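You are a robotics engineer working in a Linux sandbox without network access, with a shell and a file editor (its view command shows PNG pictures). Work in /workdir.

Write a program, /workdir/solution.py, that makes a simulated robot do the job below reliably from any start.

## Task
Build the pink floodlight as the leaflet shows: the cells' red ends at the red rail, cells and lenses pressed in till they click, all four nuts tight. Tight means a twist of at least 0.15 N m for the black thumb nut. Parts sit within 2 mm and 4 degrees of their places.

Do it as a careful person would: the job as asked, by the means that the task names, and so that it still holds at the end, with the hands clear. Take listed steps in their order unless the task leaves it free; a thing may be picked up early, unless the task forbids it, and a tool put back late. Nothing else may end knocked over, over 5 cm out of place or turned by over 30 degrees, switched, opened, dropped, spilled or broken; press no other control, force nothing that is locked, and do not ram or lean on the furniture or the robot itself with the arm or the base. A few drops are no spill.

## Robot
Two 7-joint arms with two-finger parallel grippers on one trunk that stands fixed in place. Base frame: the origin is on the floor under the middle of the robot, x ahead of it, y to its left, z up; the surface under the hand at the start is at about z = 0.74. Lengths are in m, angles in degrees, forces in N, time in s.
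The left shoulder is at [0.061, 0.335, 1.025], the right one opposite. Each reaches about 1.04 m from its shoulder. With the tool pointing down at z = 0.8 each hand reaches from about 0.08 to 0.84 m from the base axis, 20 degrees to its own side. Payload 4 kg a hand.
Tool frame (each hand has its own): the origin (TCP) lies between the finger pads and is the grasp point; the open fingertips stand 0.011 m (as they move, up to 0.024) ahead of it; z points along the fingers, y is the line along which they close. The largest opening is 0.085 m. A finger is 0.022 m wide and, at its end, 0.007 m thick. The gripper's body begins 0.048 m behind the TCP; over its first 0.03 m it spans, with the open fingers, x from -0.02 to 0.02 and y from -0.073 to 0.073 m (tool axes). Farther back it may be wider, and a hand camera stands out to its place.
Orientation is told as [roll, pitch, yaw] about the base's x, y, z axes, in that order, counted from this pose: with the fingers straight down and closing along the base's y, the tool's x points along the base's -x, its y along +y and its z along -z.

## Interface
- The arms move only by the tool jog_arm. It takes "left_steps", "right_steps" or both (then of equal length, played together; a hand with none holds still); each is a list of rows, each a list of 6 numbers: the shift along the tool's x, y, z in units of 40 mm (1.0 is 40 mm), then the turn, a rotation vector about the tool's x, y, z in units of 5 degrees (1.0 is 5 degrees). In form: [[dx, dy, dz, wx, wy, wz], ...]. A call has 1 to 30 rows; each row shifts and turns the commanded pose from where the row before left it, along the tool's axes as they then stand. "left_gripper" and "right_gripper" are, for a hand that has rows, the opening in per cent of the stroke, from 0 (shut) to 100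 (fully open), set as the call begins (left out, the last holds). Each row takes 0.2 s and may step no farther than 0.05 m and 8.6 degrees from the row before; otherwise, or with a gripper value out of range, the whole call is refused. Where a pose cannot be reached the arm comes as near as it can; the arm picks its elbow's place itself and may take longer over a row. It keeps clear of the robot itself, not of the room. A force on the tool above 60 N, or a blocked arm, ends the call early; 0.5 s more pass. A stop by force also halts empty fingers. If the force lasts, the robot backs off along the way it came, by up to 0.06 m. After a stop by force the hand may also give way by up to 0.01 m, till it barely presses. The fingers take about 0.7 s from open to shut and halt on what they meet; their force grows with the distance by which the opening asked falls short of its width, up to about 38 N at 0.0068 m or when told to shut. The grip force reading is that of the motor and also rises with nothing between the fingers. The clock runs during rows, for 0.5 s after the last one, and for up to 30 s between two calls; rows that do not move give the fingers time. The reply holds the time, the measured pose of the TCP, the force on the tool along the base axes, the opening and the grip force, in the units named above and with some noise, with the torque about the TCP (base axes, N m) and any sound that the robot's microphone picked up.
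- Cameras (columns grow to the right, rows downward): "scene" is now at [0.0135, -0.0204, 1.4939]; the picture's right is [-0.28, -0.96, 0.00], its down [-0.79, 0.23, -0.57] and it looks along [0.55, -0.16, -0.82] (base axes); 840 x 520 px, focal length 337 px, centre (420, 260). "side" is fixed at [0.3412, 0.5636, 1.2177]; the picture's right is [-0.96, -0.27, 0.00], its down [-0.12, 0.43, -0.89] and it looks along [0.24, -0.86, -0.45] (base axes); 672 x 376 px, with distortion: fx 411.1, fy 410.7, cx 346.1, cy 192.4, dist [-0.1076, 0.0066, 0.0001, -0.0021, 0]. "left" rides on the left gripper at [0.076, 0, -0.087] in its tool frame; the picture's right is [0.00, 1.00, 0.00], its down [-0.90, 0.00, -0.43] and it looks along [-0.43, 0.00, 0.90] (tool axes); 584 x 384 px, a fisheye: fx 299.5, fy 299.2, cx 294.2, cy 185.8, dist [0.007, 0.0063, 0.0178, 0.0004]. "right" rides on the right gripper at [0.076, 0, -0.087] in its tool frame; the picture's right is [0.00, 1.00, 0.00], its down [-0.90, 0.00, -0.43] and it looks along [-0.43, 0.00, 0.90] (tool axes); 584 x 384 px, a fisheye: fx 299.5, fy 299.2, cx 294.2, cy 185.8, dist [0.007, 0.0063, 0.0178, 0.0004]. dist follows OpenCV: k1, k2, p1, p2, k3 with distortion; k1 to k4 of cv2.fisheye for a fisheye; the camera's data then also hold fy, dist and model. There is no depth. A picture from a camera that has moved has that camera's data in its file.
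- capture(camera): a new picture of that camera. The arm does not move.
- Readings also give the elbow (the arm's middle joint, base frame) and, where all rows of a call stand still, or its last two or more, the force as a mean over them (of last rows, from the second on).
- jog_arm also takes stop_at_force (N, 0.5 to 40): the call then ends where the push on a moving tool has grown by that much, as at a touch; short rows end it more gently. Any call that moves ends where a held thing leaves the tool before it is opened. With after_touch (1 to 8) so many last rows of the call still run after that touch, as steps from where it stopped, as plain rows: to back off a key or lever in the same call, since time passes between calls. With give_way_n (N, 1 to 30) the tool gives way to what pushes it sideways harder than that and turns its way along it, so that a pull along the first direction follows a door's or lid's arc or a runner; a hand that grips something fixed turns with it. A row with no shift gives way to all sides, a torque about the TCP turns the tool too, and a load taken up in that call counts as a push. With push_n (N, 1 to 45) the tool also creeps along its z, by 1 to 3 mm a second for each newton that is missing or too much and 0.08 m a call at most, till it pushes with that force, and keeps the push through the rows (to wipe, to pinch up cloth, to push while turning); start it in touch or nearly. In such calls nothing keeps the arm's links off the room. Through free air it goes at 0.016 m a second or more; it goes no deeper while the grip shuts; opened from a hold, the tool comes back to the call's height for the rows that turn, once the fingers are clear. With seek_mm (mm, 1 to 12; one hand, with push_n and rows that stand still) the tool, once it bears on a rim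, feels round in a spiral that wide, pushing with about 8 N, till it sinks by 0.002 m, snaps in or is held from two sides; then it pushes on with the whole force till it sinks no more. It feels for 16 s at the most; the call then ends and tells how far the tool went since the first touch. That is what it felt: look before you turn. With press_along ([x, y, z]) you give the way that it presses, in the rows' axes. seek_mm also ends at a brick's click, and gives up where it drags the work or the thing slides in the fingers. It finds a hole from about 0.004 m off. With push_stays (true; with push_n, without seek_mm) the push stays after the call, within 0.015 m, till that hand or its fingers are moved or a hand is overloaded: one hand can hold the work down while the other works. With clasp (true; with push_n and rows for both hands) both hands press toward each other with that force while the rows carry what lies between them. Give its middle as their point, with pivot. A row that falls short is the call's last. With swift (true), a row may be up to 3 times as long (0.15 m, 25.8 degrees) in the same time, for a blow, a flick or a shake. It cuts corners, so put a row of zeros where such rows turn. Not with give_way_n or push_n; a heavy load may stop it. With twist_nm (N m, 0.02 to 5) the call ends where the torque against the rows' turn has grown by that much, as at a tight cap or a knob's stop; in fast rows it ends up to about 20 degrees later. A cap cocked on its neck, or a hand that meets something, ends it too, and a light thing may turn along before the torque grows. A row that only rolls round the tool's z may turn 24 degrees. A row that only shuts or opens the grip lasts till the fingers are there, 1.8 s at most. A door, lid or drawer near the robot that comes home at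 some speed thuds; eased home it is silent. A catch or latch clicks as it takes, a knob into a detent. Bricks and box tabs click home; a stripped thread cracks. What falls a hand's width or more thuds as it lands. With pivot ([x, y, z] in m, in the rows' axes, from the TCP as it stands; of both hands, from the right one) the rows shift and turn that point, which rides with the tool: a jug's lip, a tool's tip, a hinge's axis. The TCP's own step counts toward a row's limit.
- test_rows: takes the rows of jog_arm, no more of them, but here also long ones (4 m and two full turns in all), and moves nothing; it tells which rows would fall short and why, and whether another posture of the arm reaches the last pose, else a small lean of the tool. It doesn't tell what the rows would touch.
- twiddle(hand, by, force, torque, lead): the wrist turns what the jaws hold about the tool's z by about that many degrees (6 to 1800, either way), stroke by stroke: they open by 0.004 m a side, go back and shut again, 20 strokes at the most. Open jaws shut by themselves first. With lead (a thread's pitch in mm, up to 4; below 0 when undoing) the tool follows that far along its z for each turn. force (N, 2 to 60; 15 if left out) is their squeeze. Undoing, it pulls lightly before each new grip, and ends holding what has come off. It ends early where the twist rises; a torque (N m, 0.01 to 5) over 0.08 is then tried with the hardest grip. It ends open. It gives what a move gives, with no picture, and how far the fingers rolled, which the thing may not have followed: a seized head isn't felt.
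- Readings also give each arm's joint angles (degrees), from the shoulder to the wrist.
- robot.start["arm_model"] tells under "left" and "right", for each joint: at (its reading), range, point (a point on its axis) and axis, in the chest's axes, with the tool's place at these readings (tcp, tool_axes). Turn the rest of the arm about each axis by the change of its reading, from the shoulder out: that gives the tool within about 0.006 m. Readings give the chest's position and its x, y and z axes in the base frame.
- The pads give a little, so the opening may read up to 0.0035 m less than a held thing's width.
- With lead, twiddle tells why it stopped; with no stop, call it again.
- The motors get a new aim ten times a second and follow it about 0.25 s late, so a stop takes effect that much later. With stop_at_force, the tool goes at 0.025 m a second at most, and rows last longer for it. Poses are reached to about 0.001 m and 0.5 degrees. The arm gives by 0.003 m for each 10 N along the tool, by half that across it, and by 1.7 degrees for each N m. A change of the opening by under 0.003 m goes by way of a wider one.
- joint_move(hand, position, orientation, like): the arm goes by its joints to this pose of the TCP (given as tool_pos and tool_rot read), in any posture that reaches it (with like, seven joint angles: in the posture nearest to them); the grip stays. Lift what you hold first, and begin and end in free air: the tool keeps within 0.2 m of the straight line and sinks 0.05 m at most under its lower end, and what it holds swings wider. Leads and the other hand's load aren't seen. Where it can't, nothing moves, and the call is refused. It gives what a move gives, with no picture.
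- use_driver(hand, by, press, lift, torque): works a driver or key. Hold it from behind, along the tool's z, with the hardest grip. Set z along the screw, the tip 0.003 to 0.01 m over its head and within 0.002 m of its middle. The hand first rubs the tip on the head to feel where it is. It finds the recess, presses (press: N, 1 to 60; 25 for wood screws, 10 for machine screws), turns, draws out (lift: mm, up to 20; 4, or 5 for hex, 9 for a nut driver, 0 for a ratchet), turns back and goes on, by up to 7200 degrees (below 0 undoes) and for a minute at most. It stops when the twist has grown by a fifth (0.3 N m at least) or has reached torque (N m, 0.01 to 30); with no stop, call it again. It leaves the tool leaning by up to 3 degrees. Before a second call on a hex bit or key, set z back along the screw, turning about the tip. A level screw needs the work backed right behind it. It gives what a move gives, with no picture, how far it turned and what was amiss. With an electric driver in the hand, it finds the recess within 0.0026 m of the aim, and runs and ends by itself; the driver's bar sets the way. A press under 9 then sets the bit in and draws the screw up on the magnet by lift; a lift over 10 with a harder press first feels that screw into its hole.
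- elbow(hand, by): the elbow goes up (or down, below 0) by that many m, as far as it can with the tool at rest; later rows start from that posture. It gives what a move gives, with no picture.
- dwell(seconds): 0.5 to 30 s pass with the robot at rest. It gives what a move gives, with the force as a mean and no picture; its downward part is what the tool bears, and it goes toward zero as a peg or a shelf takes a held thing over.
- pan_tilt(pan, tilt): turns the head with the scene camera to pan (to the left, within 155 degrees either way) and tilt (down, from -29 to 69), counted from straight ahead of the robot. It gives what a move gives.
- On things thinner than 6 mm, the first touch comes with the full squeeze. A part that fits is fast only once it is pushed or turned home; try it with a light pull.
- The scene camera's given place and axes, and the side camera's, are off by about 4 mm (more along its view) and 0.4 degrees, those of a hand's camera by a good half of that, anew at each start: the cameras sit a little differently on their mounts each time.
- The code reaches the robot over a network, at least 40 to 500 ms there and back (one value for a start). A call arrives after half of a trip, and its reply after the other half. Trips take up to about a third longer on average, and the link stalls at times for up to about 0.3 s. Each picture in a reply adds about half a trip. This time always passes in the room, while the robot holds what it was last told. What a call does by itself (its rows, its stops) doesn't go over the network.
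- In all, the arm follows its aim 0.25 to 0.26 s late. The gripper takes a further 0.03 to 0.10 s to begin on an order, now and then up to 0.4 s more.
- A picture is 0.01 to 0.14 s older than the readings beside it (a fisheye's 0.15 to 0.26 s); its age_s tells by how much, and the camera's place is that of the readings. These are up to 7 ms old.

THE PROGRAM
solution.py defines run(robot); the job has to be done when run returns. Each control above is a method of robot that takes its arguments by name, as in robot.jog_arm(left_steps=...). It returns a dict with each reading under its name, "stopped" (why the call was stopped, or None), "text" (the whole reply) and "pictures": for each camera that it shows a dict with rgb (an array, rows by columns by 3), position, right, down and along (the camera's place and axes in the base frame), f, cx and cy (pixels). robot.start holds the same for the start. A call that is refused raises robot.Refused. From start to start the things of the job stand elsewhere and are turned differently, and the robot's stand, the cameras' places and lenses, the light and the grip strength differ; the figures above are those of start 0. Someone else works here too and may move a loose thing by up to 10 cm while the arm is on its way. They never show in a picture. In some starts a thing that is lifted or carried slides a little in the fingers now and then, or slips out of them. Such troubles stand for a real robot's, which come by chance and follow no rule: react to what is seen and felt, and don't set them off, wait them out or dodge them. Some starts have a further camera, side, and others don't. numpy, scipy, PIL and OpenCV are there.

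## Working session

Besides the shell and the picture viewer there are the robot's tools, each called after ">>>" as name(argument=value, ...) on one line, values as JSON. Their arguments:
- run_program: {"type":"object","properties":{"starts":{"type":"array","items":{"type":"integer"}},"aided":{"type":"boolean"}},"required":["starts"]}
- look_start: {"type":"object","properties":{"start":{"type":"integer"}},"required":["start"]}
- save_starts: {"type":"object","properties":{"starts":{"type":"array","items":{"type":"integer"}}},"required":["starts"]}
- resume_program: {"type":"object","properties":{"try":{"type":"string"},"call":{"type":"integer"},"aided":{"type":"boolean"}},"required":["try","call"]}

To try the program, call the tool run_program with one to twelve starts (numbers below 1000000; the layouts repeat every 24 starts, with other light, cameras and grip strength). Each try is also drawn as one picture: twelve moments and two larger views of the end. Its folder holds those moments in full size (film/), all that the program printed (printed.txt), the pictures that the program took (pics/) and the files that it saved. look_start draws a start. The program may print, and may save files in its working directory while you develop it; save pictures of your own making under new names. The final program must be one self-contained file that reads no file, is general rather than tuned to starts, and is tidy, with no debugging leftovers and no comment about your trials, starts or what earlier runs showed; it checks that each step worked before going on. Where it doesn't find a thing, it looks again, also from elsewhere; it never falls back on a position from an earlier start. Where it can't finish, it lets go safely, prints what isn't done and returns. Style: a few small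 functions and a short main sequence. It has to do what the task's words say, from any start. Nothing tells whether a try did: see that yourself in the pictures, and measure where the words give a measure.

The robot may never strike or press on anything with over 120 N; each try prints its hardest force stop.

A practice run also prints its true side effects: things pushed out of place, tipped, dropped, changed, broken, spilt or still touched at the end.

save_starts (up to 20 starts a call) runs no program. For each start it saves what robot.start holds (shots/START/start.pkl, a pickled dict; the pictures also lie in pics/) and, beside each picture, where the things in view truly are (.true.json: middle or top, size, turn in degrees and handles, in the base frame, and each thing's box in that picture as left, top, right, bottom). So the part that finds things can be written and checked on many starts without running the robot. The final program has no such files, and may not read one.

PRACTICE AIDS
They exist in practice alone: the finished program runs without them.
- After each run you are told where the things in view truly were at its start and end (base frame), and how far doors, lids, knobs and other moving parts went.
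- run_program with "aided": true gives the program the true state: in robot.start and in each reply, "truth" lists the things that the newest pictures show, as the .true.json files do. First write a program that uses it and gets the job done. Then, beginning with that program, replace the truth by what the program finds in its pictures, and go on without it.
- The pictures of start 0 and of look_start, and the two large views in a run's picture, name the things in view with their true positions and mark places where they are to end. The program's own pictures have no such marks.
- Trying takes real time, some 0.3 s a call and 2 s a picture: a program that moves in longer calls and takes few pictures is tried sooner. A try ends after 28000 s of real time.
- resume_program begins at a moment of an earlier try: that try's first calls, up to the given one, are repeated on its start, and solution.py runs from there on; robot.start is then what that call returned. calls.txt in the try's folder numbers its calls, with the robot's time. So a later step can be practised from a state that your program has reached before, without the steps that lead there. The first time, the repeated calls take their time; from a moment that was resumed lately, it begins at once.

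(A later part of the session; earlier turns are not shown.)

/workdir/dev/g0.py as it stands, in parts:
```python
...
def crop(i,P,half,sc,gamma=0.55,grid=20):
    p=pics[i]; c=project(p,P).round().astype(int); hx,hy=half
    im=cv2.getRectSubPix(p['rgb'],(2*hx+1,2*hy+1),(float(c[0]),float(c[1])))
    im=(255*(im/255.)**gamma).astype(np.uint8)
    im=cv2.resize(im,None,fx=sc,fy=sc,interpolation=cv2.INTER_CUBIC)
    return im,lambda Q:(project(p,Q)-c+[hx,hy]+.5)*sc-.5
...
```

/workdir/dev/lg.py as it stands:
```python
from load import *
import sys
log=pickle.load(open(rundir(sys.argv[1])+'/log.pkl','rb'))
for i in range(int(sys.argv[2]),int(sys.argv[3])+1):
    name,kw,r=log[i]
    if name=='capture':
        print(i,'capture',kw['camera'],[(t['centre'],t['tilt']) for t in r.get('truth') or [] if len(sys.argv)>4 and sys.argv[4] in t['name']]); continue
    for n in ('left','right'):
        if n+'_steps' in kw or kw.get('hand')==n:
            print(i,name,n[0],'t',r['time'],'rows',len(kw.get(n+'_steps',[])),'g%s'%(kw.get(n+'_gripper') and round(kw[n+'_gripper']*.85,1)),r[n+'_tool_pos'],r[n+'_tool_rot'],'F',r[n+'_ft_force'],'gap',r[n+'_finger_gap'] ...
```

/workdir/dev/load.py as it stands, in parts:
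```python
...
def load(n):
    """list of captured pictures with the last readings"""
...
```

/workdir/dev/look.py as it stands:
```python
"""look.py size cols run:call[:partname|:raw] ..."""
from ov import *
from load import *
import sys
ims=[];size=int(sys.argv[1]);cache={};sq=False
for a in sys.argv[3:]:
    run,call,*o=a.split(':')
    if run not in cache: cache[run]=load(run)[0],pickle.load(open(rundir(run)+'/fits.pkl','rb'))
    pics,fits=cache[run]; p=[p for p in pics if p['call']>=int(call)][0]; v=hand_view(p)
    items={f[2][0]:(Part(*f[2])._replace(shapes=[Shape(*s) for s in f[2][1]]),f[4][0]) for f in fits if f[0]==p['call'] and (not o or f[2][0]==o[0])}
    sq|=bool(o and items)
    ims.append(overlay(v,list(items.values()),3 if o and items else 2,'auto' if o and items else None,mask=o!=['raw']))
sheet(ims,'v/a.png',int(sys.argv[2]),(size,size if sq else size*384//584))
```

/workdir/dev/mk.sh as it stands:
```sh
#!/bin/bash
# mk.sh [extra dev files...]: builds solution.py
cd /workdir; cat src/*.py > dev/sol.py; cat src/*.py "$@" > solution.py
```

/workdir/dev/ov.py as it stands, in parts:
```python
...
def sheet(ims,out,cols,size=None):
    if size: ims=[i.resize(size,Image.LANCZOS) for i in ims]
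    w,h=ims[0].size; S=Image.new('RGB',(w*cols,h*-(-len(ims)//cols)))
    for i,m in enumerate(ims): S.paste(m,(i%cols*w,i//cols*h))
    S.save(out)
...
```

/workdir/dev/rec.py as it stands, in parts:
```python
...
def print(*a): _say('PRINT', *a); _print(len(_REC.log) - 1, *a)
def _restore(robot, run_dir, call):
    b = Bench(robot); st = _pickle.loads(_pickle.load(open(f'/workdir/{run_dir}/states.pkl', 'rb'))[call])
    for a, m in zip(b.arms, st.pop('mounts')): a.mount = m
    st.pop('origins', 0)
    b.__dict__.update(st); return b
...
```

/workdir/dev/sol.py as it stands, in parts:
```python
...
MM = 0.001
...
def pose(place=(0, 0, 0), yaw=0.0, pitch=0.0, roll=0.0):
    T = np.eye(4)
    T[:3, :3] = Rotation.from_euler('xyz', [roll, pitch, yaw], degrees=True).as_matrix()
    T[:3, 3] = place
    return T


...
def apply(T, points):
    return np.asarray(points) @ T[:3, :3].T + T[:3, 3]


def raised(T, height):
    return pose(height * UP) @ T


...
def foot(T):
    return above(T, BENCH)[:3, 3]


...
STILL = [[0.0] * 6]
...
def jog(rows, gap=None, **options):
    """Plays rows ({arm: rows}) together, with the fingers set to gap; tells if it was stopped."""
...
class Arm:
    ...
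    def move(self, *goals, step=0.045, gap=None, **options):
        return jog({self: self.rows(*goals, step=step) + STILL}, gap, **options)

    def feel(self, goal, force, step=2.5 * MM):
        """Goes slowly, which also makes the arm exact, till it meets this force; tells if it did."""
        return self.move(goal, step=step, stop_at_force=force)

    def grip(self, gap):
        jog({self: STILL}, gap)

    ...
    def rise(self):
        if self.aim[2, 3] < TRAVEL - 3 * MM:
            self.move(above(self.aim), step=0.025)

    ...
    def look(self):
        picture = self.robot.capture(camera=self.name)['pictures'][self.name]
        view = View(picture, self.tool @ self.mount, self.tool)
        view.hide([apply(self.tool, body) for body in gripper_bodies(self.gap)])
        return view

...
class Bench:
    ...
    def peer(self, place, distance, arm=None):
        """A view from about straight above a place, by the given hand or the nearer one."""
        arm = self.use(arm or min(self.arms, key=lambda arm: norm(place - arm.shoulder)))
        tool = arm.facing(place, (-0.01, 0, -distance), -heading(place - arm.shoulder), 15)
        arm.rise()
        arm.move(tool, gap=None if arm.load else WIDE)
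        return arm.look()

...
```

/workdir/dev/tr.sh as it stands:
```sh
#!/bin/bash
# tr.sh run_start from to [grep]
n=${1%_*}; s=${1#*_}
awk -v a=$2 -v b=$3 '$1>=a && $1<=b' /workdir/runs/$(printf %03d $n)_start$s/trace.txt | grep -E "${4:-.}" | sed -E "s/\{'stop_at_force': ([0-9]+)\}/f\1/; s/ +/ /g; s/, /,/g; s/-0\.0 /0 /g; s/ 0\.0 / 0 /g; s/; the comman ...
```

```bash
cd /workdir && cat > dev/x4.py <<'E'


def run(robot):
    bench = _restore(robot, 'runs/026_start37', 364); arm = bench.arms[0]
    arm.grip(arm.gap + 0.008); arm.look()
    arm.move(raised(arm.aim, 0.015), step=6 * MM); arm.look()
    arm.rise(); arm.look()
    bench.peer(foot(bench.case), 0.14, arm)
E
dev/mk.sh dev/x4.py dev/rec.py; python dev/lg.py 26_39 460 468 J
```

```text
460 jog_arm r t 893.1 rows 9 gNone [0.7177, -0.1302, 0.8296] [0.1, -0.1, 59.3] F [1.4, -0.4, 0.0] gap 0.0231 31.0  stopped in row 4 (right hand): the torqu [25.3, 65.8, 30.8, 38.5, -28.4, 80.4, -127.1]
461 jog_arm r t 894.2 rows 6 gNone [0.7176, -0.1302, 0.8296] [0.1, 0.0, 56.7] F [1.3, 0.2, 0.2] gap 0.0231 30.3  stopped in row 3 (right hand): the torqu [25.4, 65.8, 31.1, 38.5, -28.6, 80.5, -129.6]
462 jog_arm l t 900.3 rows 15 g34.0 [0.6071, 0.0256, 0.8304] [-0.2, 0.0, -94.6] F [0.0, 0.7, 0.5] gap 0.0346 0.0   [53.3, 65.9, 65.0, 61.9, -56.7, 81.7, -84.8]
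462 jog_arm r t 900.3 rows 15 g34.0 [0.7172, -0.1316, 0.8297] [0.1, 0.0, -32.7] F [0.4, 0.0, 0.8] gap 0.0345 0.0   [4.8, 71.0, -50.4, 37.0, 47.0, 84.0, 114.7]
463 jog_arm l t 902.0 rows 16 g20.5 [0.6072, 0.0262, 0.8301] [0.1, 0.0, -96.2] F [0.0, 0.5, -0.4] gap 0.0229 11.2  stopped in row 4 (left hand): the torque [53.3, 65.3, 63.9, 62.5, -55.8, 80.6, -83.2]
463 jog_arm r t 902.0 rows 16 g20.5 [0.7172, -0.1311, 0.8299] [0.1, 0.0, -32.8] F [-0.2, 0.0, -0.5] gap 0.0232 9.6  stopped in row 4 (left hand): the torque [4.8, 70.9, -50.3, 37.0, 46.9, 84.0, 114.7]
464 jog_arm l t 903.0 rows 1 g0.0 [0.6072, 0.0262, 0.8301] [0.1, 0.0, -96.2] F [0.9, -0.3, -0.7] gap 0.0229 30.9   [53.3, 65.3, 64.0, 62.5, -55.8, 80.6, -83.2]
465 jog_arm l t 904.1 rows 21 gNone [0.607, 0.0261, 0.8301] [0.1, 0.0, -98.4] F [0.3, -0.6, 1.3] gap 0.0229 30.6  stopped in row 2 (left hand): the torque [53.2, 65.0, 63.3, 62.6, -55.3, 80.3, -81.2]
466 jog_arm l t 905.1 rows 21 gNone [0.607, 0.0261, 0.8301] [0.1, 0.0, -99.7] F [0.3, 0.4, 0.2] gap 0.0229 30.4  stopped in row 2 (left hand): the torque [53.0, 64.9, 62.8, 62.5, -54.8, 80.1, -80.1]
467 jog_arm l t 906.2 rows 1 g36.0 [0.607, 0.0261, 0.8302] [0.1, 0.0, -99.6] F [-0.4, -0.2, -0.3] gap 0.0364 0.0   [53.0, 64.8, 62.8, 62.6, -54.8, 80.1, -80.2]
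467 jog_arm r t 906.2 rows 1 g36.0 [0.7171, -0.1311, 0.8298] [0.1, 0.0, -32.7] F [-0.2, 0.1, -0.1] gap 0.0358 0.1   [4.8, 70.9, -50.3, 37.0, 46.9, 84.0, 114.7]
468 jog_arm l t 907.6 rows 4 gNone [0.6068, 0.0264, 0.866] [0.1, 0.0, -99.6] F [0.4, 0.4, 0.1] gap 0.0364 0.1   [52.7, 62.2, 63.4, 60.3, -52.8, 83.3, -81.7]
468 jog_arm r t 907.6 rows 4 gNone [0.7168, -0.1312, 0.8653] [0.2, 0.0, -32.7] F [1.0, -0.1, -0.7] gap 0.0358 0.1   [5.8, 69.0, -50.3, 33.8, 45.9, 87.9, 116.2]
```

>>> resume_program(try="runs/026_start37", call=364, aided=true)

```text
start 37: the program ran to its end; ended at 626 s after 8 calls; force stops 0; side effects: none; picture: runs/027_start37/film.png
truly, at the start (base frame, m): floodlight case middle [0.683, -0.052, 0.775], turned -90.0 degrees; lamp board middle [0.532, -0.33, 0.748], turned -42.0 degrees; pink filter middle [0.71, -0.291, 0.746], turned -89.0 degrees; front frame middle [0.723, 0.173, 0.751], turned -90.0 degrees; lithium cell middle [0.59, 0.245, 0.759], turned -87.0 degrees; lithium cell middle [0.522, 0.308, 0.749], turned -34.0 degrees; lithium cell middle [0.499, 0.145, 0.749], turned 23.0 degrees; lamp lens middle [0.498, 0.047, 0.749], turned 28.0 degrees; lamp lens middle [0.461, -0.008, 0.749], turned 95.0 degrees; lamp lens middle [0.483, -0.06, 0.749], turned -104.0 degrees; lamp lens middle [0.6, 0.062, 0.749], turned 125.0 degrees; lamp lens middle [0.549, 0.089, 0.749], turned -120.0 degrees; lamp lens middle [0.611, 0.005, 0.749], turned -59.0 degrees; black thumb nut middle [0.45, -0.106, 0.748], turned -132.0 degrees; black thumb nut middle [0.611, -0.192, 0.748], turned 162.0 degrees; black thumb nut middle [0.528, -0.111, 0.748], turned -88.0 degrees
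truly, at the end (base frame, m): floodlight case middle [0.683, -0.053, 0.775], turned -90.0 degrees; lamp board middle [0.684, -0.053, 0.776], turned 90.0 degrees; pink filter middle [0.684, -0.052, 0.796], turned -90.0 degrees; front frame middle [0.683, -0.053, 0.807], turned -90.0 degrees; lithium cell middle [0.683, -0.053, 0.757], turned -90.0 degrees; lithium cell middle [0.683, -0.015, 0.757], turned -90.0 degrees; lithium cell middle [0.683, -0.09, 0.757], turned -90.0 degrees; lamp lens middle [0.66, -0.053, 0.779], turned 16.0 degrees; lamp lens middle [0.708, -0.053, 0.779], turned 134.0 degrees; lamp lens middle [0.708, -0.093, 0.779], turned -126.0 degrees; lamp lens middle [0.66, -0.013, 0.779], turned 123.0 degrees; lamp lens middle [0.708, -0.013, 0.779], turned -166.0 degrees; lamp lens middle [0.66, -0.093, 0.779], turned -122.0 degrees; black thumb nut middle [0.45, -0.106, 0.748], turned -132.0 degrees; black thumb nut middle [0.725, -0.139, 0.815], turned 161.0 degrees; black thumb nut middle [0.528, -0.111, 0.748], turned -88.0 degrees
real 20 cpu 1
```

```bash
cd /workdir; python dev/lg.py 27_37 1 8; python dev/look.py 350 4 27_37:2:raw 27_37:4:raw 27_37:6:raw 27_37:8:raw
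```

```text
1 jog_arm l t 619.6 rows 1 g31.3 [0.7256, 0.033, 0.835] [0.0, 6.1, 149.8] F [-0.8, 0.9, 0.6] gap 0.0306 0.1   
2 capture left []
3 jog_arm l t 621.6 rows 4 gNone [0.7258, 0.0329, 0.8503] [0.0, 6.2, 149.8] F [0.4, -0.3, -0.1] gap 0.0306 0.0   
4 capture left []
5 jog_arm l t 623.1 rows 2 gNone [0.7258, 0.0332, 0.8621] [0.0, 6.2, 149.8] F [0.2, 0.0, 0.4] gap 0.0306 0.0   
6 capture left []
7 jog_arm l t 625.5 rows 6 g85.0 [0.6374, -0.0527, 0.873] [0.2, 15.2, -179.9] F [0.1, 0.2, -0.3] gap 0.0852 0.0   
8 capture left []
```

View /workdir/v/a.png

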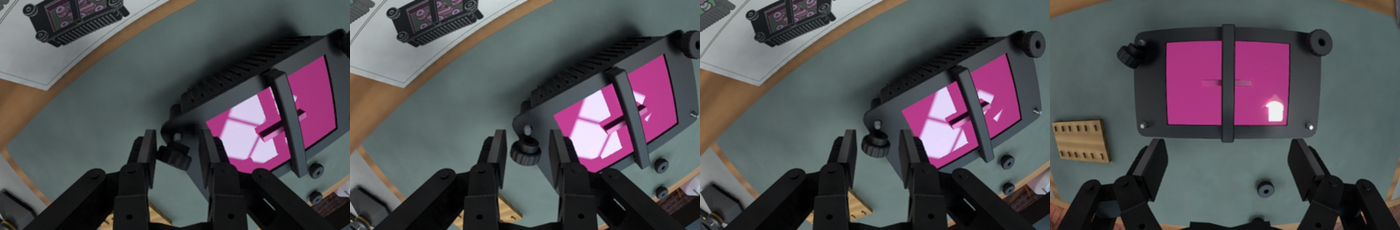

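```bash
cd /workdir && cat > dev/x4.py <<'E'


def run(robot):
    bench = _restore(robot, 'runs/026_start37', 364); arm = bench.arms[0]
    arm.look()
    jog({arm: STILL * 4})
    z = arm.aim
    arm.feel(raised(z, 0.004), 2.5, 1 * MM); jog({arm: STILL * 4}); arm.look()
    arm.feel(raised(z, 0.016), 2.5); jog({arm: STILL * 4}); arm.look()
    arm.feel(raised(z, -0.005), 4); jog({arm: STILL * 4}); arm.look()
    arm.grip(arm.gap + 0.008); arm.look()
    arm.move(raised(arm.aim, 0.015), step=6 * MM); arm.look()
E
dev/mk.sh dev/x4.py dev/rec.py
cat > dev/crop.py <<'E'
"""crop.py cols x y half size run:call ..."""
from ov import *
from load import *
import sys
cols,x,y,h,size=map(int,sys.argv[1:6]); ims=[];cache={}
for a in sys.argv[6:]:
    run,call=a.split(':')
    if run not in cache: cache[run]=load(run)[0]
    p=[p for p in cache[run] if p['call']>=int(call)][0]
    ims.append(Image.fromarray(np.uint8(255*(p['rgb']/255.)**0.5)).crop((x-h,y-h,x+h,y+h)))
sheet(ims,'v/a.png',cols,(size,size))
E
```

```text
(no output)
```

>>> resume_program(try="runs/026_start37", call=364, aided=true)

```text
start 37: the program ran to its end; ended at 636 s after 15 calls; force stops 0; side effects: none; picture: runs/028_start37/film.png
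truly, at the start (base frame, m): floodlight case middle [0.683, -0.052, 0.775], turned -90.0 degrees; lamp board middle [0.532, -0.33, 0.748], turned -42.0 degrees; pink filter middle [0.71, -0.291, 0.746], turned -89.0 degrees; front frame middle [0.723, 0.173, 0.751], turned -90.0 degrees; lithium cell middle [0.59, 0.245, 0.759], turned -87.0 degrees; lithium cell middle [0.522, 0.308, 0.749], turned -34.0 degrees; lithium cell middle [0.499, 0.145, 0.749], turned 23.0 degrees; lamp lens middle [0.498, 0.047, 0.749], turned 28.0 degrees; lamp lens middle [0.461, -0.008, 0.749], turned 95.0 degrees; lamp lens middle [0.483, -0.06, 0.749], turned -104.0 degrees; lamp lens middle [0.6, 0.062, 0.749], turned 125.0 degrees; lamp lens middle [0.549, 0.089, 0.749], turned -120.0 degrees; lamp lens middle [0.611, 0.005, 0.749], turned -59.0 degrees; black thumb nut middle [0.45, -0.106, 0.748], turned -132.0 degrees; black thumb nut middle [0.611, -0.192, 0.748], turned 162.0 degrees; black thumb nut middle [0.528, -0.111, 0.748], turned -88.0 degrees
truly, at the end (base frame, m): floodlight case middle [0.683, -0.053, 0.775], turned -90.0 degrees; pink filter middle [0.684, -0.052, 0.796], turned -90.0 degrees; front frame middle [0.683, -0.053, 0.807], turned -90.0 degrees; black thumb nut middle [0.45, -0.106, 0.748], turned -132.0 degrees; black thumb nut middle [0.725, -0.139, 0.815], turned 161.0 degrees; black thumb nut middle [0.528, -0.111, 0.748], turned -88.0 degrees; black thumb nut middle [0.726, 0.033, 0.815], turned -96.0 degrees; floodlight leaflet middle [0.927, -0.052, 0.873], turned -90.0 degrees; cell holder middle [0.593, 0.203, 0.747], turned -87.0 degrees; brass thumb nut middle [0.508, -0.592, 0.751], turned -90.0 degrees; brass thumb nut middle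 [0.508, -0.662, 0.751], turned -90.0 degrees; burner ring middle [0.673, -0.552, 0.755], turned 0.0 degrees; gas jet middle [0.498, -0.822, 0.749], turned -90.0 degrees
real 48 cpu 1
```

```bash
cd /workdir && python dev/lg.py 28_37 1 15 | grep -v capture; python dev/crop.py 4 290 250 60 300 26_37:339 26_37:362 28_37:1 28_37:5 28_37:8 28_37:11 28_37:13 28_37:15
```

```text
2 jog_arm l t 620.4 rows 4 gNone [0.7257, 0.0329, 0.8352] [0.0, 6.2, 149.8] F [-0.9, -0.4, -0.7] gap 0.0233 33.9   
3 jog_arm l t 622.3 rows 6 gNone [0.7259, 0.033, 0.8384] [0.0, 6.2, 149.8] F [-0.8, 0.4, -0.4] gap 0.0233 34.1   
4 jog_arm l t 623.9 rows 4 gNone [0.7259, 0.0329, 0.8385] [0.0, 6.2, 149.8] F [0.1, 1.0, -0.5] gap 0.0233 33.4   
6 jog_arm l t 626.2 rows 6 gNone [0.7256, 0.0329, 0.8516] [0.0, 6.2, 149.8] F [0.1, -0.4, 0.0] gap 0.0233 33.8   
7 jog_arm l t 627.9 rows 4 gNone [0.7255, 0.033, 0.8514] [0.0, 6.2, 149.8] F [0.3, -0.3, -1.0] gap 0.0233 34.2   
9 jog_arm l t 630.9 rows 10 gNone [0.7251, 0.0333, 0.835] [0.0, 6.1, 149.8] F [-0.1, -0.2, -1.1] gap 0.0233 33.5  stopped in row 10 (left hand): the force 
10 jog_arm l t 632.5 rows 4 gNone [0.7253, 0.0331, 0.8353] [0.0, 6.2, 149.8] F [-0.4, -0.3, 0.3] gap 0.0233 33.9   
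12 jog_arm l t 634.1 rows 1 g31.3 [0.7253, 0.0331, 0.8353] [0.0, 6.2, 149.8] F [0.6, -0.1, 0.7] gap 0.0306 0.0   
14 jog_arm l t 636.0 rows 4 gNone [0.7252, 0.0334, 0.8498] [0.0, 6.2, 149.8] F [0.0, 0.0, 1.2] gap 0.0306 0.1   
```

View /workdir/v/a.png

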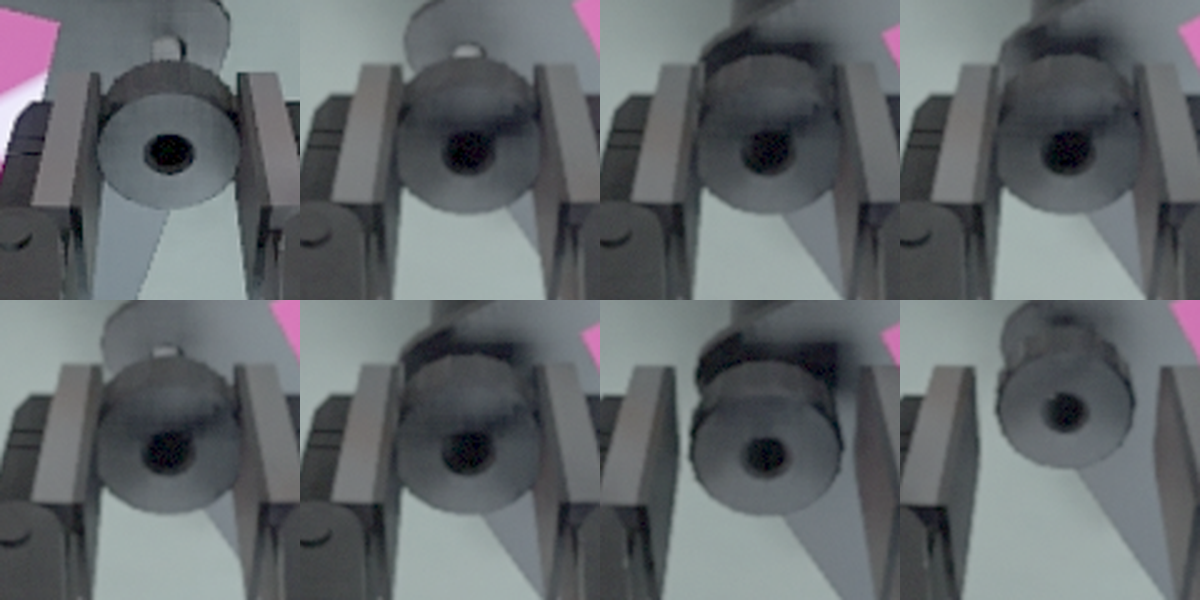

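```bash
cd /workdir && cat > dev/x4.py <<'E'


def run(robot):
    bench = _restore(robot, 'runs/026_start37', 364); arm = bench.arms[0]
    axis = pose(apply(arm.aim, (0, 0, 0.0202)))
    def force(tag):
        r = robot.dwell(seconds=2); print(tag, r['left_tool_pos'], r['left_tool_rot'], r['left_ft_force'], r['left_moment'])
    z = arm.aim; force('start')
    for a in (0, 20, 25, 45, 45, 45):
        arm.move(raised(z, -1.2 * MM), step=MM)
        n = max(1, a // 5); way = [axis @ pose(yaw=-a * (i + 1) / n) @ inv(axis) @ z for i in range(n)]; z = way[-1]
        arm.move(*[raised(T, -1.2 * MM) for T in way]); force('turned %d' % a)
        arm.move(raised(z, 1.5 * MM), step=MM); force('   pulled')
    arm.move(z, step=MM)
    arm.grip(arm.gap + 0.008)
    arm.move(raised(arm.aim, 0.015), step=6 * MM); arm.look()
E
dev/mk.sh dev/x4.py dev/rec.py
```

```text
(no output)
```

>>> resume_program(try="runs/026_start37", call=364, aided=false)

```text
start 37: the program ran to its end; ended at 702 s after 36 calls; force stops 0; side effects: none; picture: runs/029_start37/film.png
truly, at the start (base frame, m): floodlight case middle [0.683, -0.052, 0.775], turned -90.0 degrees; lamp board middle [0.532, -0.33, 0.748], turned -42.0 degrees; pink filter middle [0.71, -0.291, 0.746], turned -89.0 degrees; front frame middle [0.723, 0.173, 0.751], turned -90.0 degrees; lithium cell middle [0.59, 0.245, 0.759], turned -87.0 degrees; lithium cell middle [0.522, 0.308, 0.749], turned -34.0 degrees; lithium cell middle [0.499, 0.145, 0.749], turned 23.0 degrees; lamp lens middle [0.498, 0.047, 0.749], turned 28.0 degrees; lamp lens middle [0.461, -0.008, 0.749], turned 95.0 degrees; lamp lens middle [0.483, -0.06, 0.749], turned -104.0 degrees; lamp lens middle [0.6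, 0.062, 0.749], turned 125.0 degrees; lamp lens middle [0.549, 0.089, 0.749], turned -120.0 degrees; lamp lens middle [0.611, 0.005, 0.749], turned -59.0 degrees; black thumb nut middle [0.45, -0.106, 0.748], turned -132.0 degrees; black thumb nut middle [0.611, -0.192, 0.748], turned 162.0 degrees; black thumb nut middle [0.528, -0.111, 0.748], turned -88.0 degrees
truly, at the end (base frame, m): floodlight case middle [0.678, -0.051, 0.775], turned -87.0 degrees; pink filter middle [0.678, -0.051, 0.796], turned -88.0 degrees; front frame middle [0.678, -0.051, 0.807], turned -88.0 degrees; black thumb nut middle [0.45, -0.106, 0.748], turned -132.0 degrees; black thumb nut middle [0.724, -0.135, 0.815], turned 164.0 degrees; black thumb nut middle [0.528, -0.111, 0.748], turned -88.0 degrees; black thumb nut middle [0.716, 0.037, 0.815], turned 79.0 degrees; floodlight leaflet middle [0.927, -0.052, 0.873], turned -90.0 degrees; cell holder middle [0.593, 0.203, 0.747], turned -87.0 degrees; brass thumb nut middle [0.508, -0.592, 0.751], turned -90.0 degrees; brass thumb nut middle [0.508, -0.662, 0.751], turned -90.0 degrees; burner ring middle [0.673, -0.552, 0.755], turned 0.0 degrees; gas jet middle [0.498, -0.822, 0.749], turned -90.0 degrees
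1 start [0.7257, 0.0329, 0.8353] [0.0, 6.2, 149.8] [-0.5, 0.2, 0.6] [-0.01, -0.02, -0.03]
4 turned 0 [0.7258, 0.0332, 0.8347] [0.0, 6.0, 149.8] [-2.8, 0.4, 2.8] [0.04, 0.05, 0.0]
6    pulled [0.7256, 0.0334, 0.8364] [0.0, 6.2, 149.8] [0.2, 1.4, -0.7] [-0.01, 0.03, 0.02]
9 turned 20 [0.727, 0.0335, 0.8325] [0.0, 6.3, 129.7] [0.3, 1.5, -2.9] [0.01, 0.0, 0.0]
11    pulled [0.7265, 0.033, 0.8346] [-0.3, 6.3, 129.7] [0.3, -0.4, -4.2] [0.0, -0.02, -0.04]
14 turned 25 [0.7278, 0.034, 0.8328] [-0.3, 6.3, 104.7] [0.3, -0.2, -5.3] [0.03, -0.36, -0.02]
16    pulled [0.7278, 0.0339, 0.8353] [-0.3, 6.2, 104.6] [-0.5, -1.0, -4.7] [0.02, -0.35, 0.01]
19 turned 45 [0.7262, 0.0348, 0.8325] [-0.2, 6.3, 69.9] [0.8, 1.3, -3.9] [-0.04, 0.05, 0.03]
21    pulled [0.7257, 0.0345, 0.8344] [-0.3, 6.1, 69.4] [0.5, -0.7, -5.1] [0.16, -0.06, -0.01]
24 turned 45 [0.7226, 0.0356, 0.8323] [-0.3, 6.0, 63.2] [-1.9, 0.5, -1.3] [0.16, 0.14, 0.0]
26    pulled [0.7242, 0.0353, 0.8343] [-0.6, 5.8, 63.2] [-0.1, -0.4, -5.4] [0.18, 0.02, 0.03]
30 turned 45 [0.7185, 0.0386, 0.8334] [-5.2, 0.2, -32.6] [0.2, -0.2, 2.8] [0.11, -0.1, -0.03]
32    pulled [0.7176, 0.0381, 0.8336] [-5.1, 0.3, -32.7] [-1.6, -0.4, -1.5] [0.05, -0.07, -0.02]
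real 311 cpu 1
```

```bash
cd /workdir && for d in runs/022_* runs/023_* runs/026_*; do awk '/TAKE/{p=$3} /lower/{if(p=="nut") printf "%s%s ", ($3=="True"?"":"F"), $4}' $d/trace.txt; echo -n "| "; done; echo; python - <<'E'
import pickle
log=pickle.load(open('/workdir/runs/029_start37/log.pkl','rb'))
for i in (2,3,7,8,10,12,13,18): print(i,len(log[i][1]['left_steps']),[l for l in log[i][2]['text'].split('\n') if not l.startswith(('right','chest','head','left_elbow','left_joint','time'))])
E
```

```text
0.2 | -0.0 | | -0.4 -0.1 1.5 -1.6 | F2.0 -0.4 -0.1 -0.7 -0.3 | F2.2 F2.8 F1.9 F2.9 1.7 -0.2 -0.2 0.2 | -0.1 -0.1 F2.0 -0.4 0.0 | -0.4 | -1.5 F3.3 F3.3 F2.6 F3.0 F3.1 F3.2 -0.2 0.4 -0.1 | -0.1 | -0.0 | | -0.1 -0.1 -0.4 -0.4 | 0.2 0.2 0.0 -0.4 | -0.3 -0.5 -0.4 -1.3 | -0.4 0.2 -0.5 -0.3 | -0.5 -0.0 -0.4 -0.4 | | 0.3 0.6 -0.3 -0.4 | -0.0 -0.9 -0.4 -0.8 | 0.1 0.1 -0.0 0.1 | | -0.2 -0.2 -0.2 0.0 | 0.0 0.0 1.1 -0.2 | -0.6 -0.3 -0.3 F2.5 F2.2 F1.9 F2.0 1.7 | -0.1 0.3 -0.0 -0.4 | -0.2 -0.4 -0.4 -0.3 | -0.3 -0.4 -0.6 -0.3 | -0.0 0.1 -0.9 -0.3 | -0.3 -0.4 F7.3 -0.0 -0.3 | 0.1 0.0 -0.2 -0.4 | -0.4 -0.0 -0.3 -0.0 | 0.5 0.1 -0.0 -0.0 | -0.6 -0.1 -0.7 -0.4 | 
2 3 ['left_tool_pos: [0.7256, 0.0329, 0.8351]', 'left_tool_rot: [0.0, 6.2, 149.8]', 'left_ft_force: [-0.6, 0.1, 1.6]', 'left_moment: [0.02, 0.0, -0.06]', 'left_finger_gap: 0.0233', 'left_grip_force: 34.5', "left joints allow a turn about the tool's z of: [180.0, -190.0]"]
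3 2 ['left_tool_pos: [0.7257, 0.033, 0.8349]', 'left_tool_rot: [0.0, 6.1, 149.8]', 'left_ft_force: [-2.0, 1.2, 3.2]', 'left_moment: [0.02, 0.1, -0.01]', 'left_finger_gap: 0.0233', 'left_grip_force: 33.8', "left joints allow a turn about the tool's z of: [180.0, -190.0]"]
7 4 ['left_tool_pos: [0.7253, 0.0329, 0.835]', 'left_tool_rot: [0.0, 6.2, 149.8]', 'left_ft_force: [-0.5, -0.6, 1.5]', 'left_moment: [0.01, 0.04, -0.02]', 'left_finger_gap: 0.0233', 'left_grip_force: 33.0', "left joints allow a turn about the tool's z of: [180.0, -190.0]"]
8 5 ['left_tool_pos: [0.7268, 0.034, 0.8326]', 'left_tool_rot: [0.0, 6.3, 129.7]', 'left_ft_force: [0.8, 1.9, -2.9]', 'left_moment: [-0.01, -0.01, 0.0]', 'left_finger_gap: 0.0233', 'left_grip_force: 33.7', "left joints allow a turn about the tool's z of: [160.0, -210.0]"]
10 4 ['left_tool_pos: [0.7257, 0.0328, 0.8342]', 'left_tool_rot: [-0.4, 6.1, 129.6]', 'left_ft_force: [0.6, -0.4, -5.8]', 'left_moment: [0.26, -0.04, -0.02]', 'left_finger_gap: 0.0233', 'left_grip_force: 34.0', "left joints allow a turn about the tool's z of: [160.0, -210.0]"]
12 4 ['left_tool_pos: [0.7267, 0.0334, 0.8332]', 'left_tool_rot: [-0.1, 6.6, 129.7]', 'left_ft_force: [0.7, 1.1, -3.3]', 'left_moment: [-0.08, -0.11, 0.04]', 'left_finger_gap: 0.0233', 'left_grip_force: 33.4', "left joints allow a turn about the tool's z of: [160.0, -210.0]"]
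13 6 ['left_tool_pos: [0.7282, 0.0336, 0.8328]', 'left_tool_rot: [-0.2, 6.4, 105.1]', 'left_ft_force: [0.4, -0.6, -4.8]', 'left_moment: [-0.02, -0.36, -0.01]', 'left_finger_gap: 0.0233', 'left_grip_force: 33.4', "left joints allow a turn about the tool's z of: [130.0, -230.0]"]
18 10 ['left_tool_pos: [0.7262, 0.0348, 0.8325]', 'left_tool_rot: [-0.2, 6.3, 69.9]', 'left_ft_force: [0.1, 1.3, -4.9]', 'left_moment: [-0.1, 0.09, -0.01]', 'left_finger_gap: 0.0227', 'left_grip_force: 33.7', 'left hand out of reach, approached as far as the arm can: row 8 (row 8: joint 4 at its end (1 is at the shoulder); short by 0.002 m and 5.0 degrees)', "left joints allow a turn about the tool's z of: [80.0, -260.0]"]
```

```bash
cd /workdir && cat > dev/t36.py <<'E'
"""per insertion: first regard shift along tool x, first touch height, clicks"""
from ov import *
from load import *
import sys,re
rows={}
for run in sys.argv[1:]:
  for d in sorted(glob.glob(f'/workdir/runs/{run}_start*')):
    log=pickle.load(open(d+'/log.pkl','rb')); part=None
    for l in open(d+'/trace.txt'):
        w=l.split()
        if len(w)<2: continue
        if w[1]=='TAKE': part=w[2]; hand=w[3]; dx=None; snaps=0; zs=[]
        elif w[1:3]==['fit','regard'] and dx is None:
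            dd=np.array(re.search(r' d \[(.*?)\]',l).group(1).split(),float); yaw=np.radians(log[int(w[0])-1][2][hand+'_tool_rot'][2])
            dx=-dd[:2]@[np.cos(yaw),np.sin(yaw)]
        elif w[1]=='jog' and part and dx is not None:
            snaps+='snap' in l; zs.append(log[int(w[0])][2][hand+'_tool_pos'][2])
        elif w[1]=='lower':
            first=float(w[3])+(zs[0]-zs[-1])*1000
            rows.setdefault(part,[]).append((d[-11:].replace('start','').strip('/s'),int(w[0]),round(dx,1),round(first,1),float(w[3]),w[2],snaps)); zs=[]; snaps=0
for part,r in rows.items():
    a=np.array([x[2:5] for x in r]); m=np.median(a,0); s=1.48*np.median(abs(a-m),0)
    print(part,len(r),'dx, first, last: median',m,'mad',s)
    seen=set()
    for x in r:
        if abs(x[2]-m[0])>1.3 or abs(x[4]-m[2])>1.3 or x[5]=='False' or (part in('cell','lens') and not x[6]):
            if (x[0],x[2]) not in seen: print('\n   ',x[:3],end=' ')
            seen.add((x[0],x[2])); print('%.1f/%.1f%s%s'%(x[3],x[4],x[5][0],'*'*x[6]),end=' ')
    print()
E
python dev/t36.py 023 025 026
```

```text
cell 100 dx, first, last: median [0.1  6.55 0.6 ] mad [0.44 0.67 0.44]

    ('023_0', 75, np.float64(4.5)) 6.5/1.0T* 
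    ('023_1', 99, np.float64(0.8)) 6.8/-1.4T* 
    ('023_22', 52, np.float64(-0.8)) 5.1/-0.9T* 
    ('023_22', 97, np.float64(-0.5)) 17.1/17.1F 17.2/17.2F 17.0/17.0F 16.8/16.8F 16.6/16.6F 16.6/16.6F 
    ('023_23', 75, np.float64(-0.9)) 4.5/-0.9T* 
    ('023_4', 52, np.float64(-2.2)) 6.3/0.2T* 
    ('025_0', 75, np.float64(2.3)) 6.3/0.4T* 
    ('026_30', 52, np.float64(-0.5)) 5.7/-1.1T* 
    ('026_30', 98, np.float64(1.4)) 16.8/16.8F 16.7/16.7F 16.8/16.8F 15.7/15.7F 15.1/15.1F 14.4/14.4F 
    ('026_31', 75, np.float64(0.5)) 8.5/2.9T* 
    ('026_32', 52, np.float64(-0.9)) 4.9/-1.2T* 
    ('026_38', 111, np.float64(-1.5)) 6.0/-0.1T* 
    ('026_40', 52, np.float64(-0.7)) 5.4/-1.1T* 
board 26 dx, first, last: median [0.1 0.5 0.5] mad [0.3  0.22 0.22]

lens 137 dx, first, last: median [-0.1  0.3  0.3] mad [0.3 0.3 0.3]

    ('023_9', 236, np.float64(-1.8)) 25.1/0.4T 
filter 34 dx, first, last: median [0.1 0.6 0.6] mad [0.15 0.15 0.15]

    ('025_14', 273, np.float64(0.2)) 3.9/3.9F 
    ('025_5', 305, np.float64(-1.6)) 0.5/0.5T 
    ('026_38', 289, np.float64(-0.5)) 6.0/6.0F 5.4/5.4F 6.5/6.5F 5.9/5.9F 4.8/4.8F 4.6/4.6F 
    ('026_38', 340, np.float64(0.1)) 5.8/5.8F 
frame 28 dx, first, last: median [-0.4  0.   0. ] mad [0.52 0.3  0.3 ]

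    ('023_29', 344, np.float64(1.9)) -0.1/-0.1T 
    ('023_4', 308, np.float64(-0.6)) 12.4/12.4F 
    ('025_12', 386, np.float64(2.1)) 0.1/0.1T 
    ('026_33', 332, np.float64(-2.0)) 0.1/0.1T 
    ('026_35', 310, np.float64(-1.0)) 12.0/12.0F 
nut 85 dx, first, last: median [-0.3 -0.2 -0.2] mad [0.3 0.3 0.3]

    ('026_32', 399, np.float64(-1.4)) 2.5/2.5F 2.2/2.2F 1.9/1.9F 2.0/2.0F 1.7/1.7T 
    ('026_37', 421, np.float64(0.0)) 7.3/7.3F 
```

```bash
cd /workdir && dev/tr.sh 26_37 360 360; dev/tr.sh 26_30 69 100 | grep -v 'genexpr\|fallen'; dev/tr.sh 26_30 120 175 | grep -v 'genexpr\|fallen\|track' | cut -c1-130; python dev/look.py 460 3 26_30:86 26_30:96 26_30:147
```

```text
360 fit regard nut 723.7 34.9 833.3 | 0 0.1 149.8 q 0.63 d [-1.5 0.6 -0. ] 
360 fit regard nut 723.3 35.3 833.7 | 0 -4.1 149.8 q 0.21 d [-1.9 1. 0.4] 
360 fit track case 683.7 -52.5 740.0 | 0.1 0 -0.4 q 0.61 d [ 0.6 -0.1 -0. ] 
 69 jog l t 155.0 {} [0.6426,0.1195,0.82] [5.5,-9.4,142.3] F [-0.7,0.8,1.0] M -0.03 g 0 STOP stopped in row 9 (left hand): the held thing left the tool
 69 PRINT a part slipped out of the left hand; trying again
 72 fit track case 719.7 -87.8 740.0 | 0 0.0 0.2 q 0.75 d [ 0.3 0.1 -0. ] 
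 81 fit track case 719.9 -87.6 740.1 | 0 0 0.1 q 0.86 d [0.2 0.2 0.1] 
 87 fit examine cell 638.2 150.3 753.4 | 0 -1.9 142.3 q 0.83 d [ 6.6 -4.6 8.3] 
 87 fit examine cell 636.0 151.9 750.0 | 0 0.0 143.3 q 0.61 d [-2.3 1.6 0. ] 
 89 fit take cell 632.1 154.8 750.1 | 0 0 143.0 q 0.60 d [-3.9 2.9 0. ] 
 91 jog l t 198.0 f5 [0.6367,0.1517,0.7797] [0.1,-15.2,142.8] F [0.4,2.0,0.5] M -0.02 g 0.03 
 92 TAKE cell left cost 4.7 gap 0.0179 real 339
 94 fit regard cell 718.8 -49.3 832.5 | 6.0 -0.1 0 q 0.05 d [-1.4 -0. -0.1] 
 94 fit regard cell 715.0 -49.4 836.3 | 5.8 -1.6 0.3 q 0.62 d [-5.2 -0.2 3.7] 
 94 fit track case 720.5 -87.4 740.0 | 0 0 0.1 q 0.92 d [0.7 0.2 0. ] 
 96 fit regard cell 719.9 -48.6 777.8 | 6.0 0 -0.6 q 0.16 d [-0.9 -0.2 -0.1] 
 96 fit regard cell 716.5 -48.9 781.5 | 6.0 -3.2 -0.9 q 0.62 d [-4.3 -0.4 3.6] 
 96 fit track case 720.4 -87.8 740.0 | -0.1 -0.1 0.2 q 0.91 d [-0.1 -0.4 0. ] 
 98 jog l t 212.1 f4 [0.7149,-0.052,0.7943] [6.2,-14.9,-1.7] F [-0.7,0.3,0.3] M 0 g 0.0179 STOP
 98 lower False 16.8
100 fit regard cell 719.5 -50.0 778.8 | 6.2 0 -0.6 q 0.05 d [-0.2 -0.3 0.2] 
100 fit regard cell 715.4 -50.1 782.4 | 6.2 -2.8 -0.5 q 0.62 d [-4.4 -0.5 3.8] 
100 fit track case 720.4 -87.8 740.0 | 0 -0.1 0.2 q 0.94 d [-0. 0. 0.] 
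121 jog l t 251.5 f4 [0.6398,0.1486,0.7782] [-0.2,-15.2,143.3] F [0.2,-0.5,-0.5] M 0.02 g 0.0179 STOP
124 PRINT the cell does not go into its place; trying again
145 fit examine cell 638.8 142.6 745.8 | -0.1 9.6 153.4 q 0.48 d [-0.9 0.2 -1.2] 
145 fit examine cell 639.0 142.4 745.1 | -0.1 7.8 153.0 q 0.43 d [ 0.1 -0.3 -0.2] 
147 fit take cell 640.7 143.4 745.3 | -0.6 7.8 149.0 q 0.30 d [1.8 1.1 0.2] 
149 jog l t 301.5 f5 [0.6436,0.1413,0.7921] [-0.4,-10.3,149.0] F [-0.9,0.7,0.2] M 0.01 g 0.0299 STOP
149 PRINT a finger met something beside the cell; trying again
```

View /workdir/v/a.png

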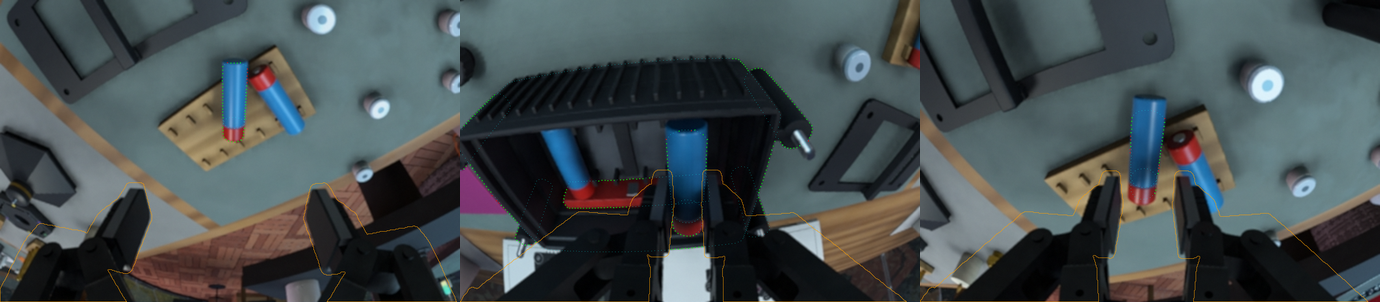

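```bash
cd /workdir && cat >> dev/t36.py <<'E'
for part in ('lens','nut'):
    print(part); last=None
    for x in rows[part]:
        if x[0]!=last: print(' |',x[0][1:],end=': ')
        last=x[0]; print(int(round(x[2]*10)),end=' ')
    print()
E
python dev/t36.py 023 026 | sed -n '/^lens$/,$p'; dev/tr.sh 26_38 276 292 | grep -v 'genexpr\|fallen' | cut -c1-130;  dev/tr.sh 26_38 316 350 | grep -v 'genexpr\|fallen' | cut -c1-130
```

```text
lens
 | 23_0: -3 -2 -2 -4 -2 -3  | 23_1: 1 -2 -1 1 -1 -2  | 23_11: 0 -13 -3 2 -7 -5  | 23_20: -3 -4 1 -2 -8 5  | 23_21: 2 2 -7 -1 1 -3  | 23_22: 0 -3 5 -3 7 -1  | 23_23: 0 2 12 0 -1 -2  | 23_29: 2 2 -5 3 -1 -2  | 23_4: -1 -2 0 0 1 -3  | 23_9: -5 0 -4 -3 -18  | 26_30: -3 -1 -4 1 1 -7  | 26_31: 0 2 3 -2 -1 0  | 26_32: -4 -3 -2 -3 3 -4  | 26_33: -2 -1 2 0 0 1  | 26_34: -7 -4 -1 3 2 1  | 26_35: 0 2 -2 0 3 2  | 26_36: -14 1 -5 -1 7 -2  | 26_37: 1 -3 2 -3 -2 4  | 26_38: 5 0 1 -1 2 -1  | 26_39: 0 -1 -2 1 3 2  | 26_40: -1 0 -3 0 -2 -1  | 26_41: -4 4 -3 0 4 -4 
nut
 | 23_0: -3 -8 -3 -1  | 23_1: 0 -3 -4 -5  | 23_11: -4 -2 -5 -7  | 23_20: -7 0 -4 -6  | 23_21: -10 1 -4 -5  | 23_23: -1 -8 -5 -2  | 23_29: -2 -5 -3 -4  | 23_4: -3 -5 -6 -3  | 26_30: -5 -5 -6 -1  | 26_31: -3 -5 -1 -5  | 26_32: -2 -4 -2 -14 -14 -14 -14 -14  | 26_33: -5 1 -9 1  | 26_34: -3 -2 -7 -4  | 26_35: 3 -3 -4 -4  | 26_36: -2 -3 -5 -1  | 26_37: 0 -16 0 0 -2  | 26_38: 1 -2 1 -3  | 26_39: -3 -2 2 -6  | 26_40: -2 -6 -2 -5  | 26_41: -4 -1 -5 0 
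278 fit examine filter 759.4 -242.8 740.0 | 0 0 -0.6 q 0.92 d [0.1 0.2 0. ] 
280 fit take filter 759.3 -242.5 740.0 | 0 0 179.5 q 1.00 d [-0.1 0.3 -0. ] 
282 jog r t 442.4 f5 [0.7599,-0.2471,0.7697] [-0.2,11.9,-90.6] F [0.1,0.7,-0.3] M -0.01 g 0.0184 
283 TAKE filter right cost 2.8 gap 0.0061 real 968
285 fit regard filter 717.5 -17.1 831.0 | -0.2 0.2 180.0 q 0.96 d [ 0.2 -0.5 -0.1] 
285 fit regard filter 717.5 -17.1 830.9 | -0.2 0.2 180.0 q 0.96 d [ 0.2 -0.5 -0.2] 
287 fit regard filter 717.1 -16.3 808.0 | -0.2 0.2 180.0 q 0.96 d [ 0. -0. -0.] 
287 fit regard filter 717.1 -16.3 807.9 | -0.2 0.2 180.0 q 0.96 d [ 0. -0. -0.1] 
289 jog r t 452.2 f4 [0.7188,-0.0213,0.8248] [0.1,12.2,-90.1] F [-0.4,-1.1,0.1] M -0.03 g 0.0061 STOP
289 lower False 6.0
291 fit regard filter 718.3 -15.7 809.2 | 0.3 -0.2 179.9 q 0.95 d [-0.1 0. -0. ] 
291 fit regard filter 718.3 -15.7 809.2 | 0.2 -0.2 179.8 q 0.95 d [-0.1 0. -0.1] 
323 fit track case 718.0 -17.1 740.0 | 0 0 0.0 q 0.94 d [-0.5 -0.2 0. ] 
329 fit examine filter 759.7 -242.4 740.0 | 0 0.0 -0.7 q 0.96 d [ 0. -0.3 -0. ] 
331 fit take filter 759.5 -242.7 740.0 | 0 0 179.4 q 0.99 d [-0.2 -0.3 -0. ] 
333 jog r t 513.5 f5 [0.7599,-0.2479,0.7698] [0.1,12.0,-90.6] F [-0.1,0.0,0.6] M -0.01 g 0.0177 
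334 TAKE filter right cost 2.8 gap 0.006 real 1156
336 fit regard filter 718.3 -16.7 831.8 | 0.1 0.2 179.9 q 0.96 d [ 0.2 0.1 -0.2] 
336 fit regard filter 718.3 -16.7 831.5 | 0.1 0.2 179.9 q 0.96 d [ 0.2 0. -0.4] 
338 fit regard filter 717.1 -16.1 808.3 | 0.1 0.2 179.9 q 0.96 d [ 0. -0. -0.1] 
338 fit regard filter 717.1 -16.1 808.2 | 0.1 0.2 179.9 q 0.96 d [ 0. -0.1 -0.2] 
340 jog r t 523.2 f4 [0.7179,-0.0228,0.8249] [0.2,11.9,-90.1] F [0.2,0.2,0.0] M -0.02 g 0.006 STOP
340 lower False 5.8
342 fit regard filter 716.7 -16.5 808.6 | 0.1 -0.3 -179.6 q 0.96 d [ 0.1 -0. -0. ] 
342 fit regard filter 716.7 -16.5 808.5 | 0.1 -0.3 -179.6 q 0.96 d [ 0.1 -0. -0. ] 
344 jog r t 528.1 f4 [0.7177,-0.0226,0.8197] [-0.2,11.9,-89.9] F [0.0,-0.3,-0.1] M -0.05 g 0.006 STOP
344 lower True 0.6
349 fit track case 718.1 -18.1 740.0 | 0 0 0.0 q 0.96 d [ 0.1 -0.9 -0. ] 
349 fit seen_in_place filter 717.4 -17.2 789.0 | 0 0 0.1 q 1.00 d [-0.7 0.8 0. ] 
```

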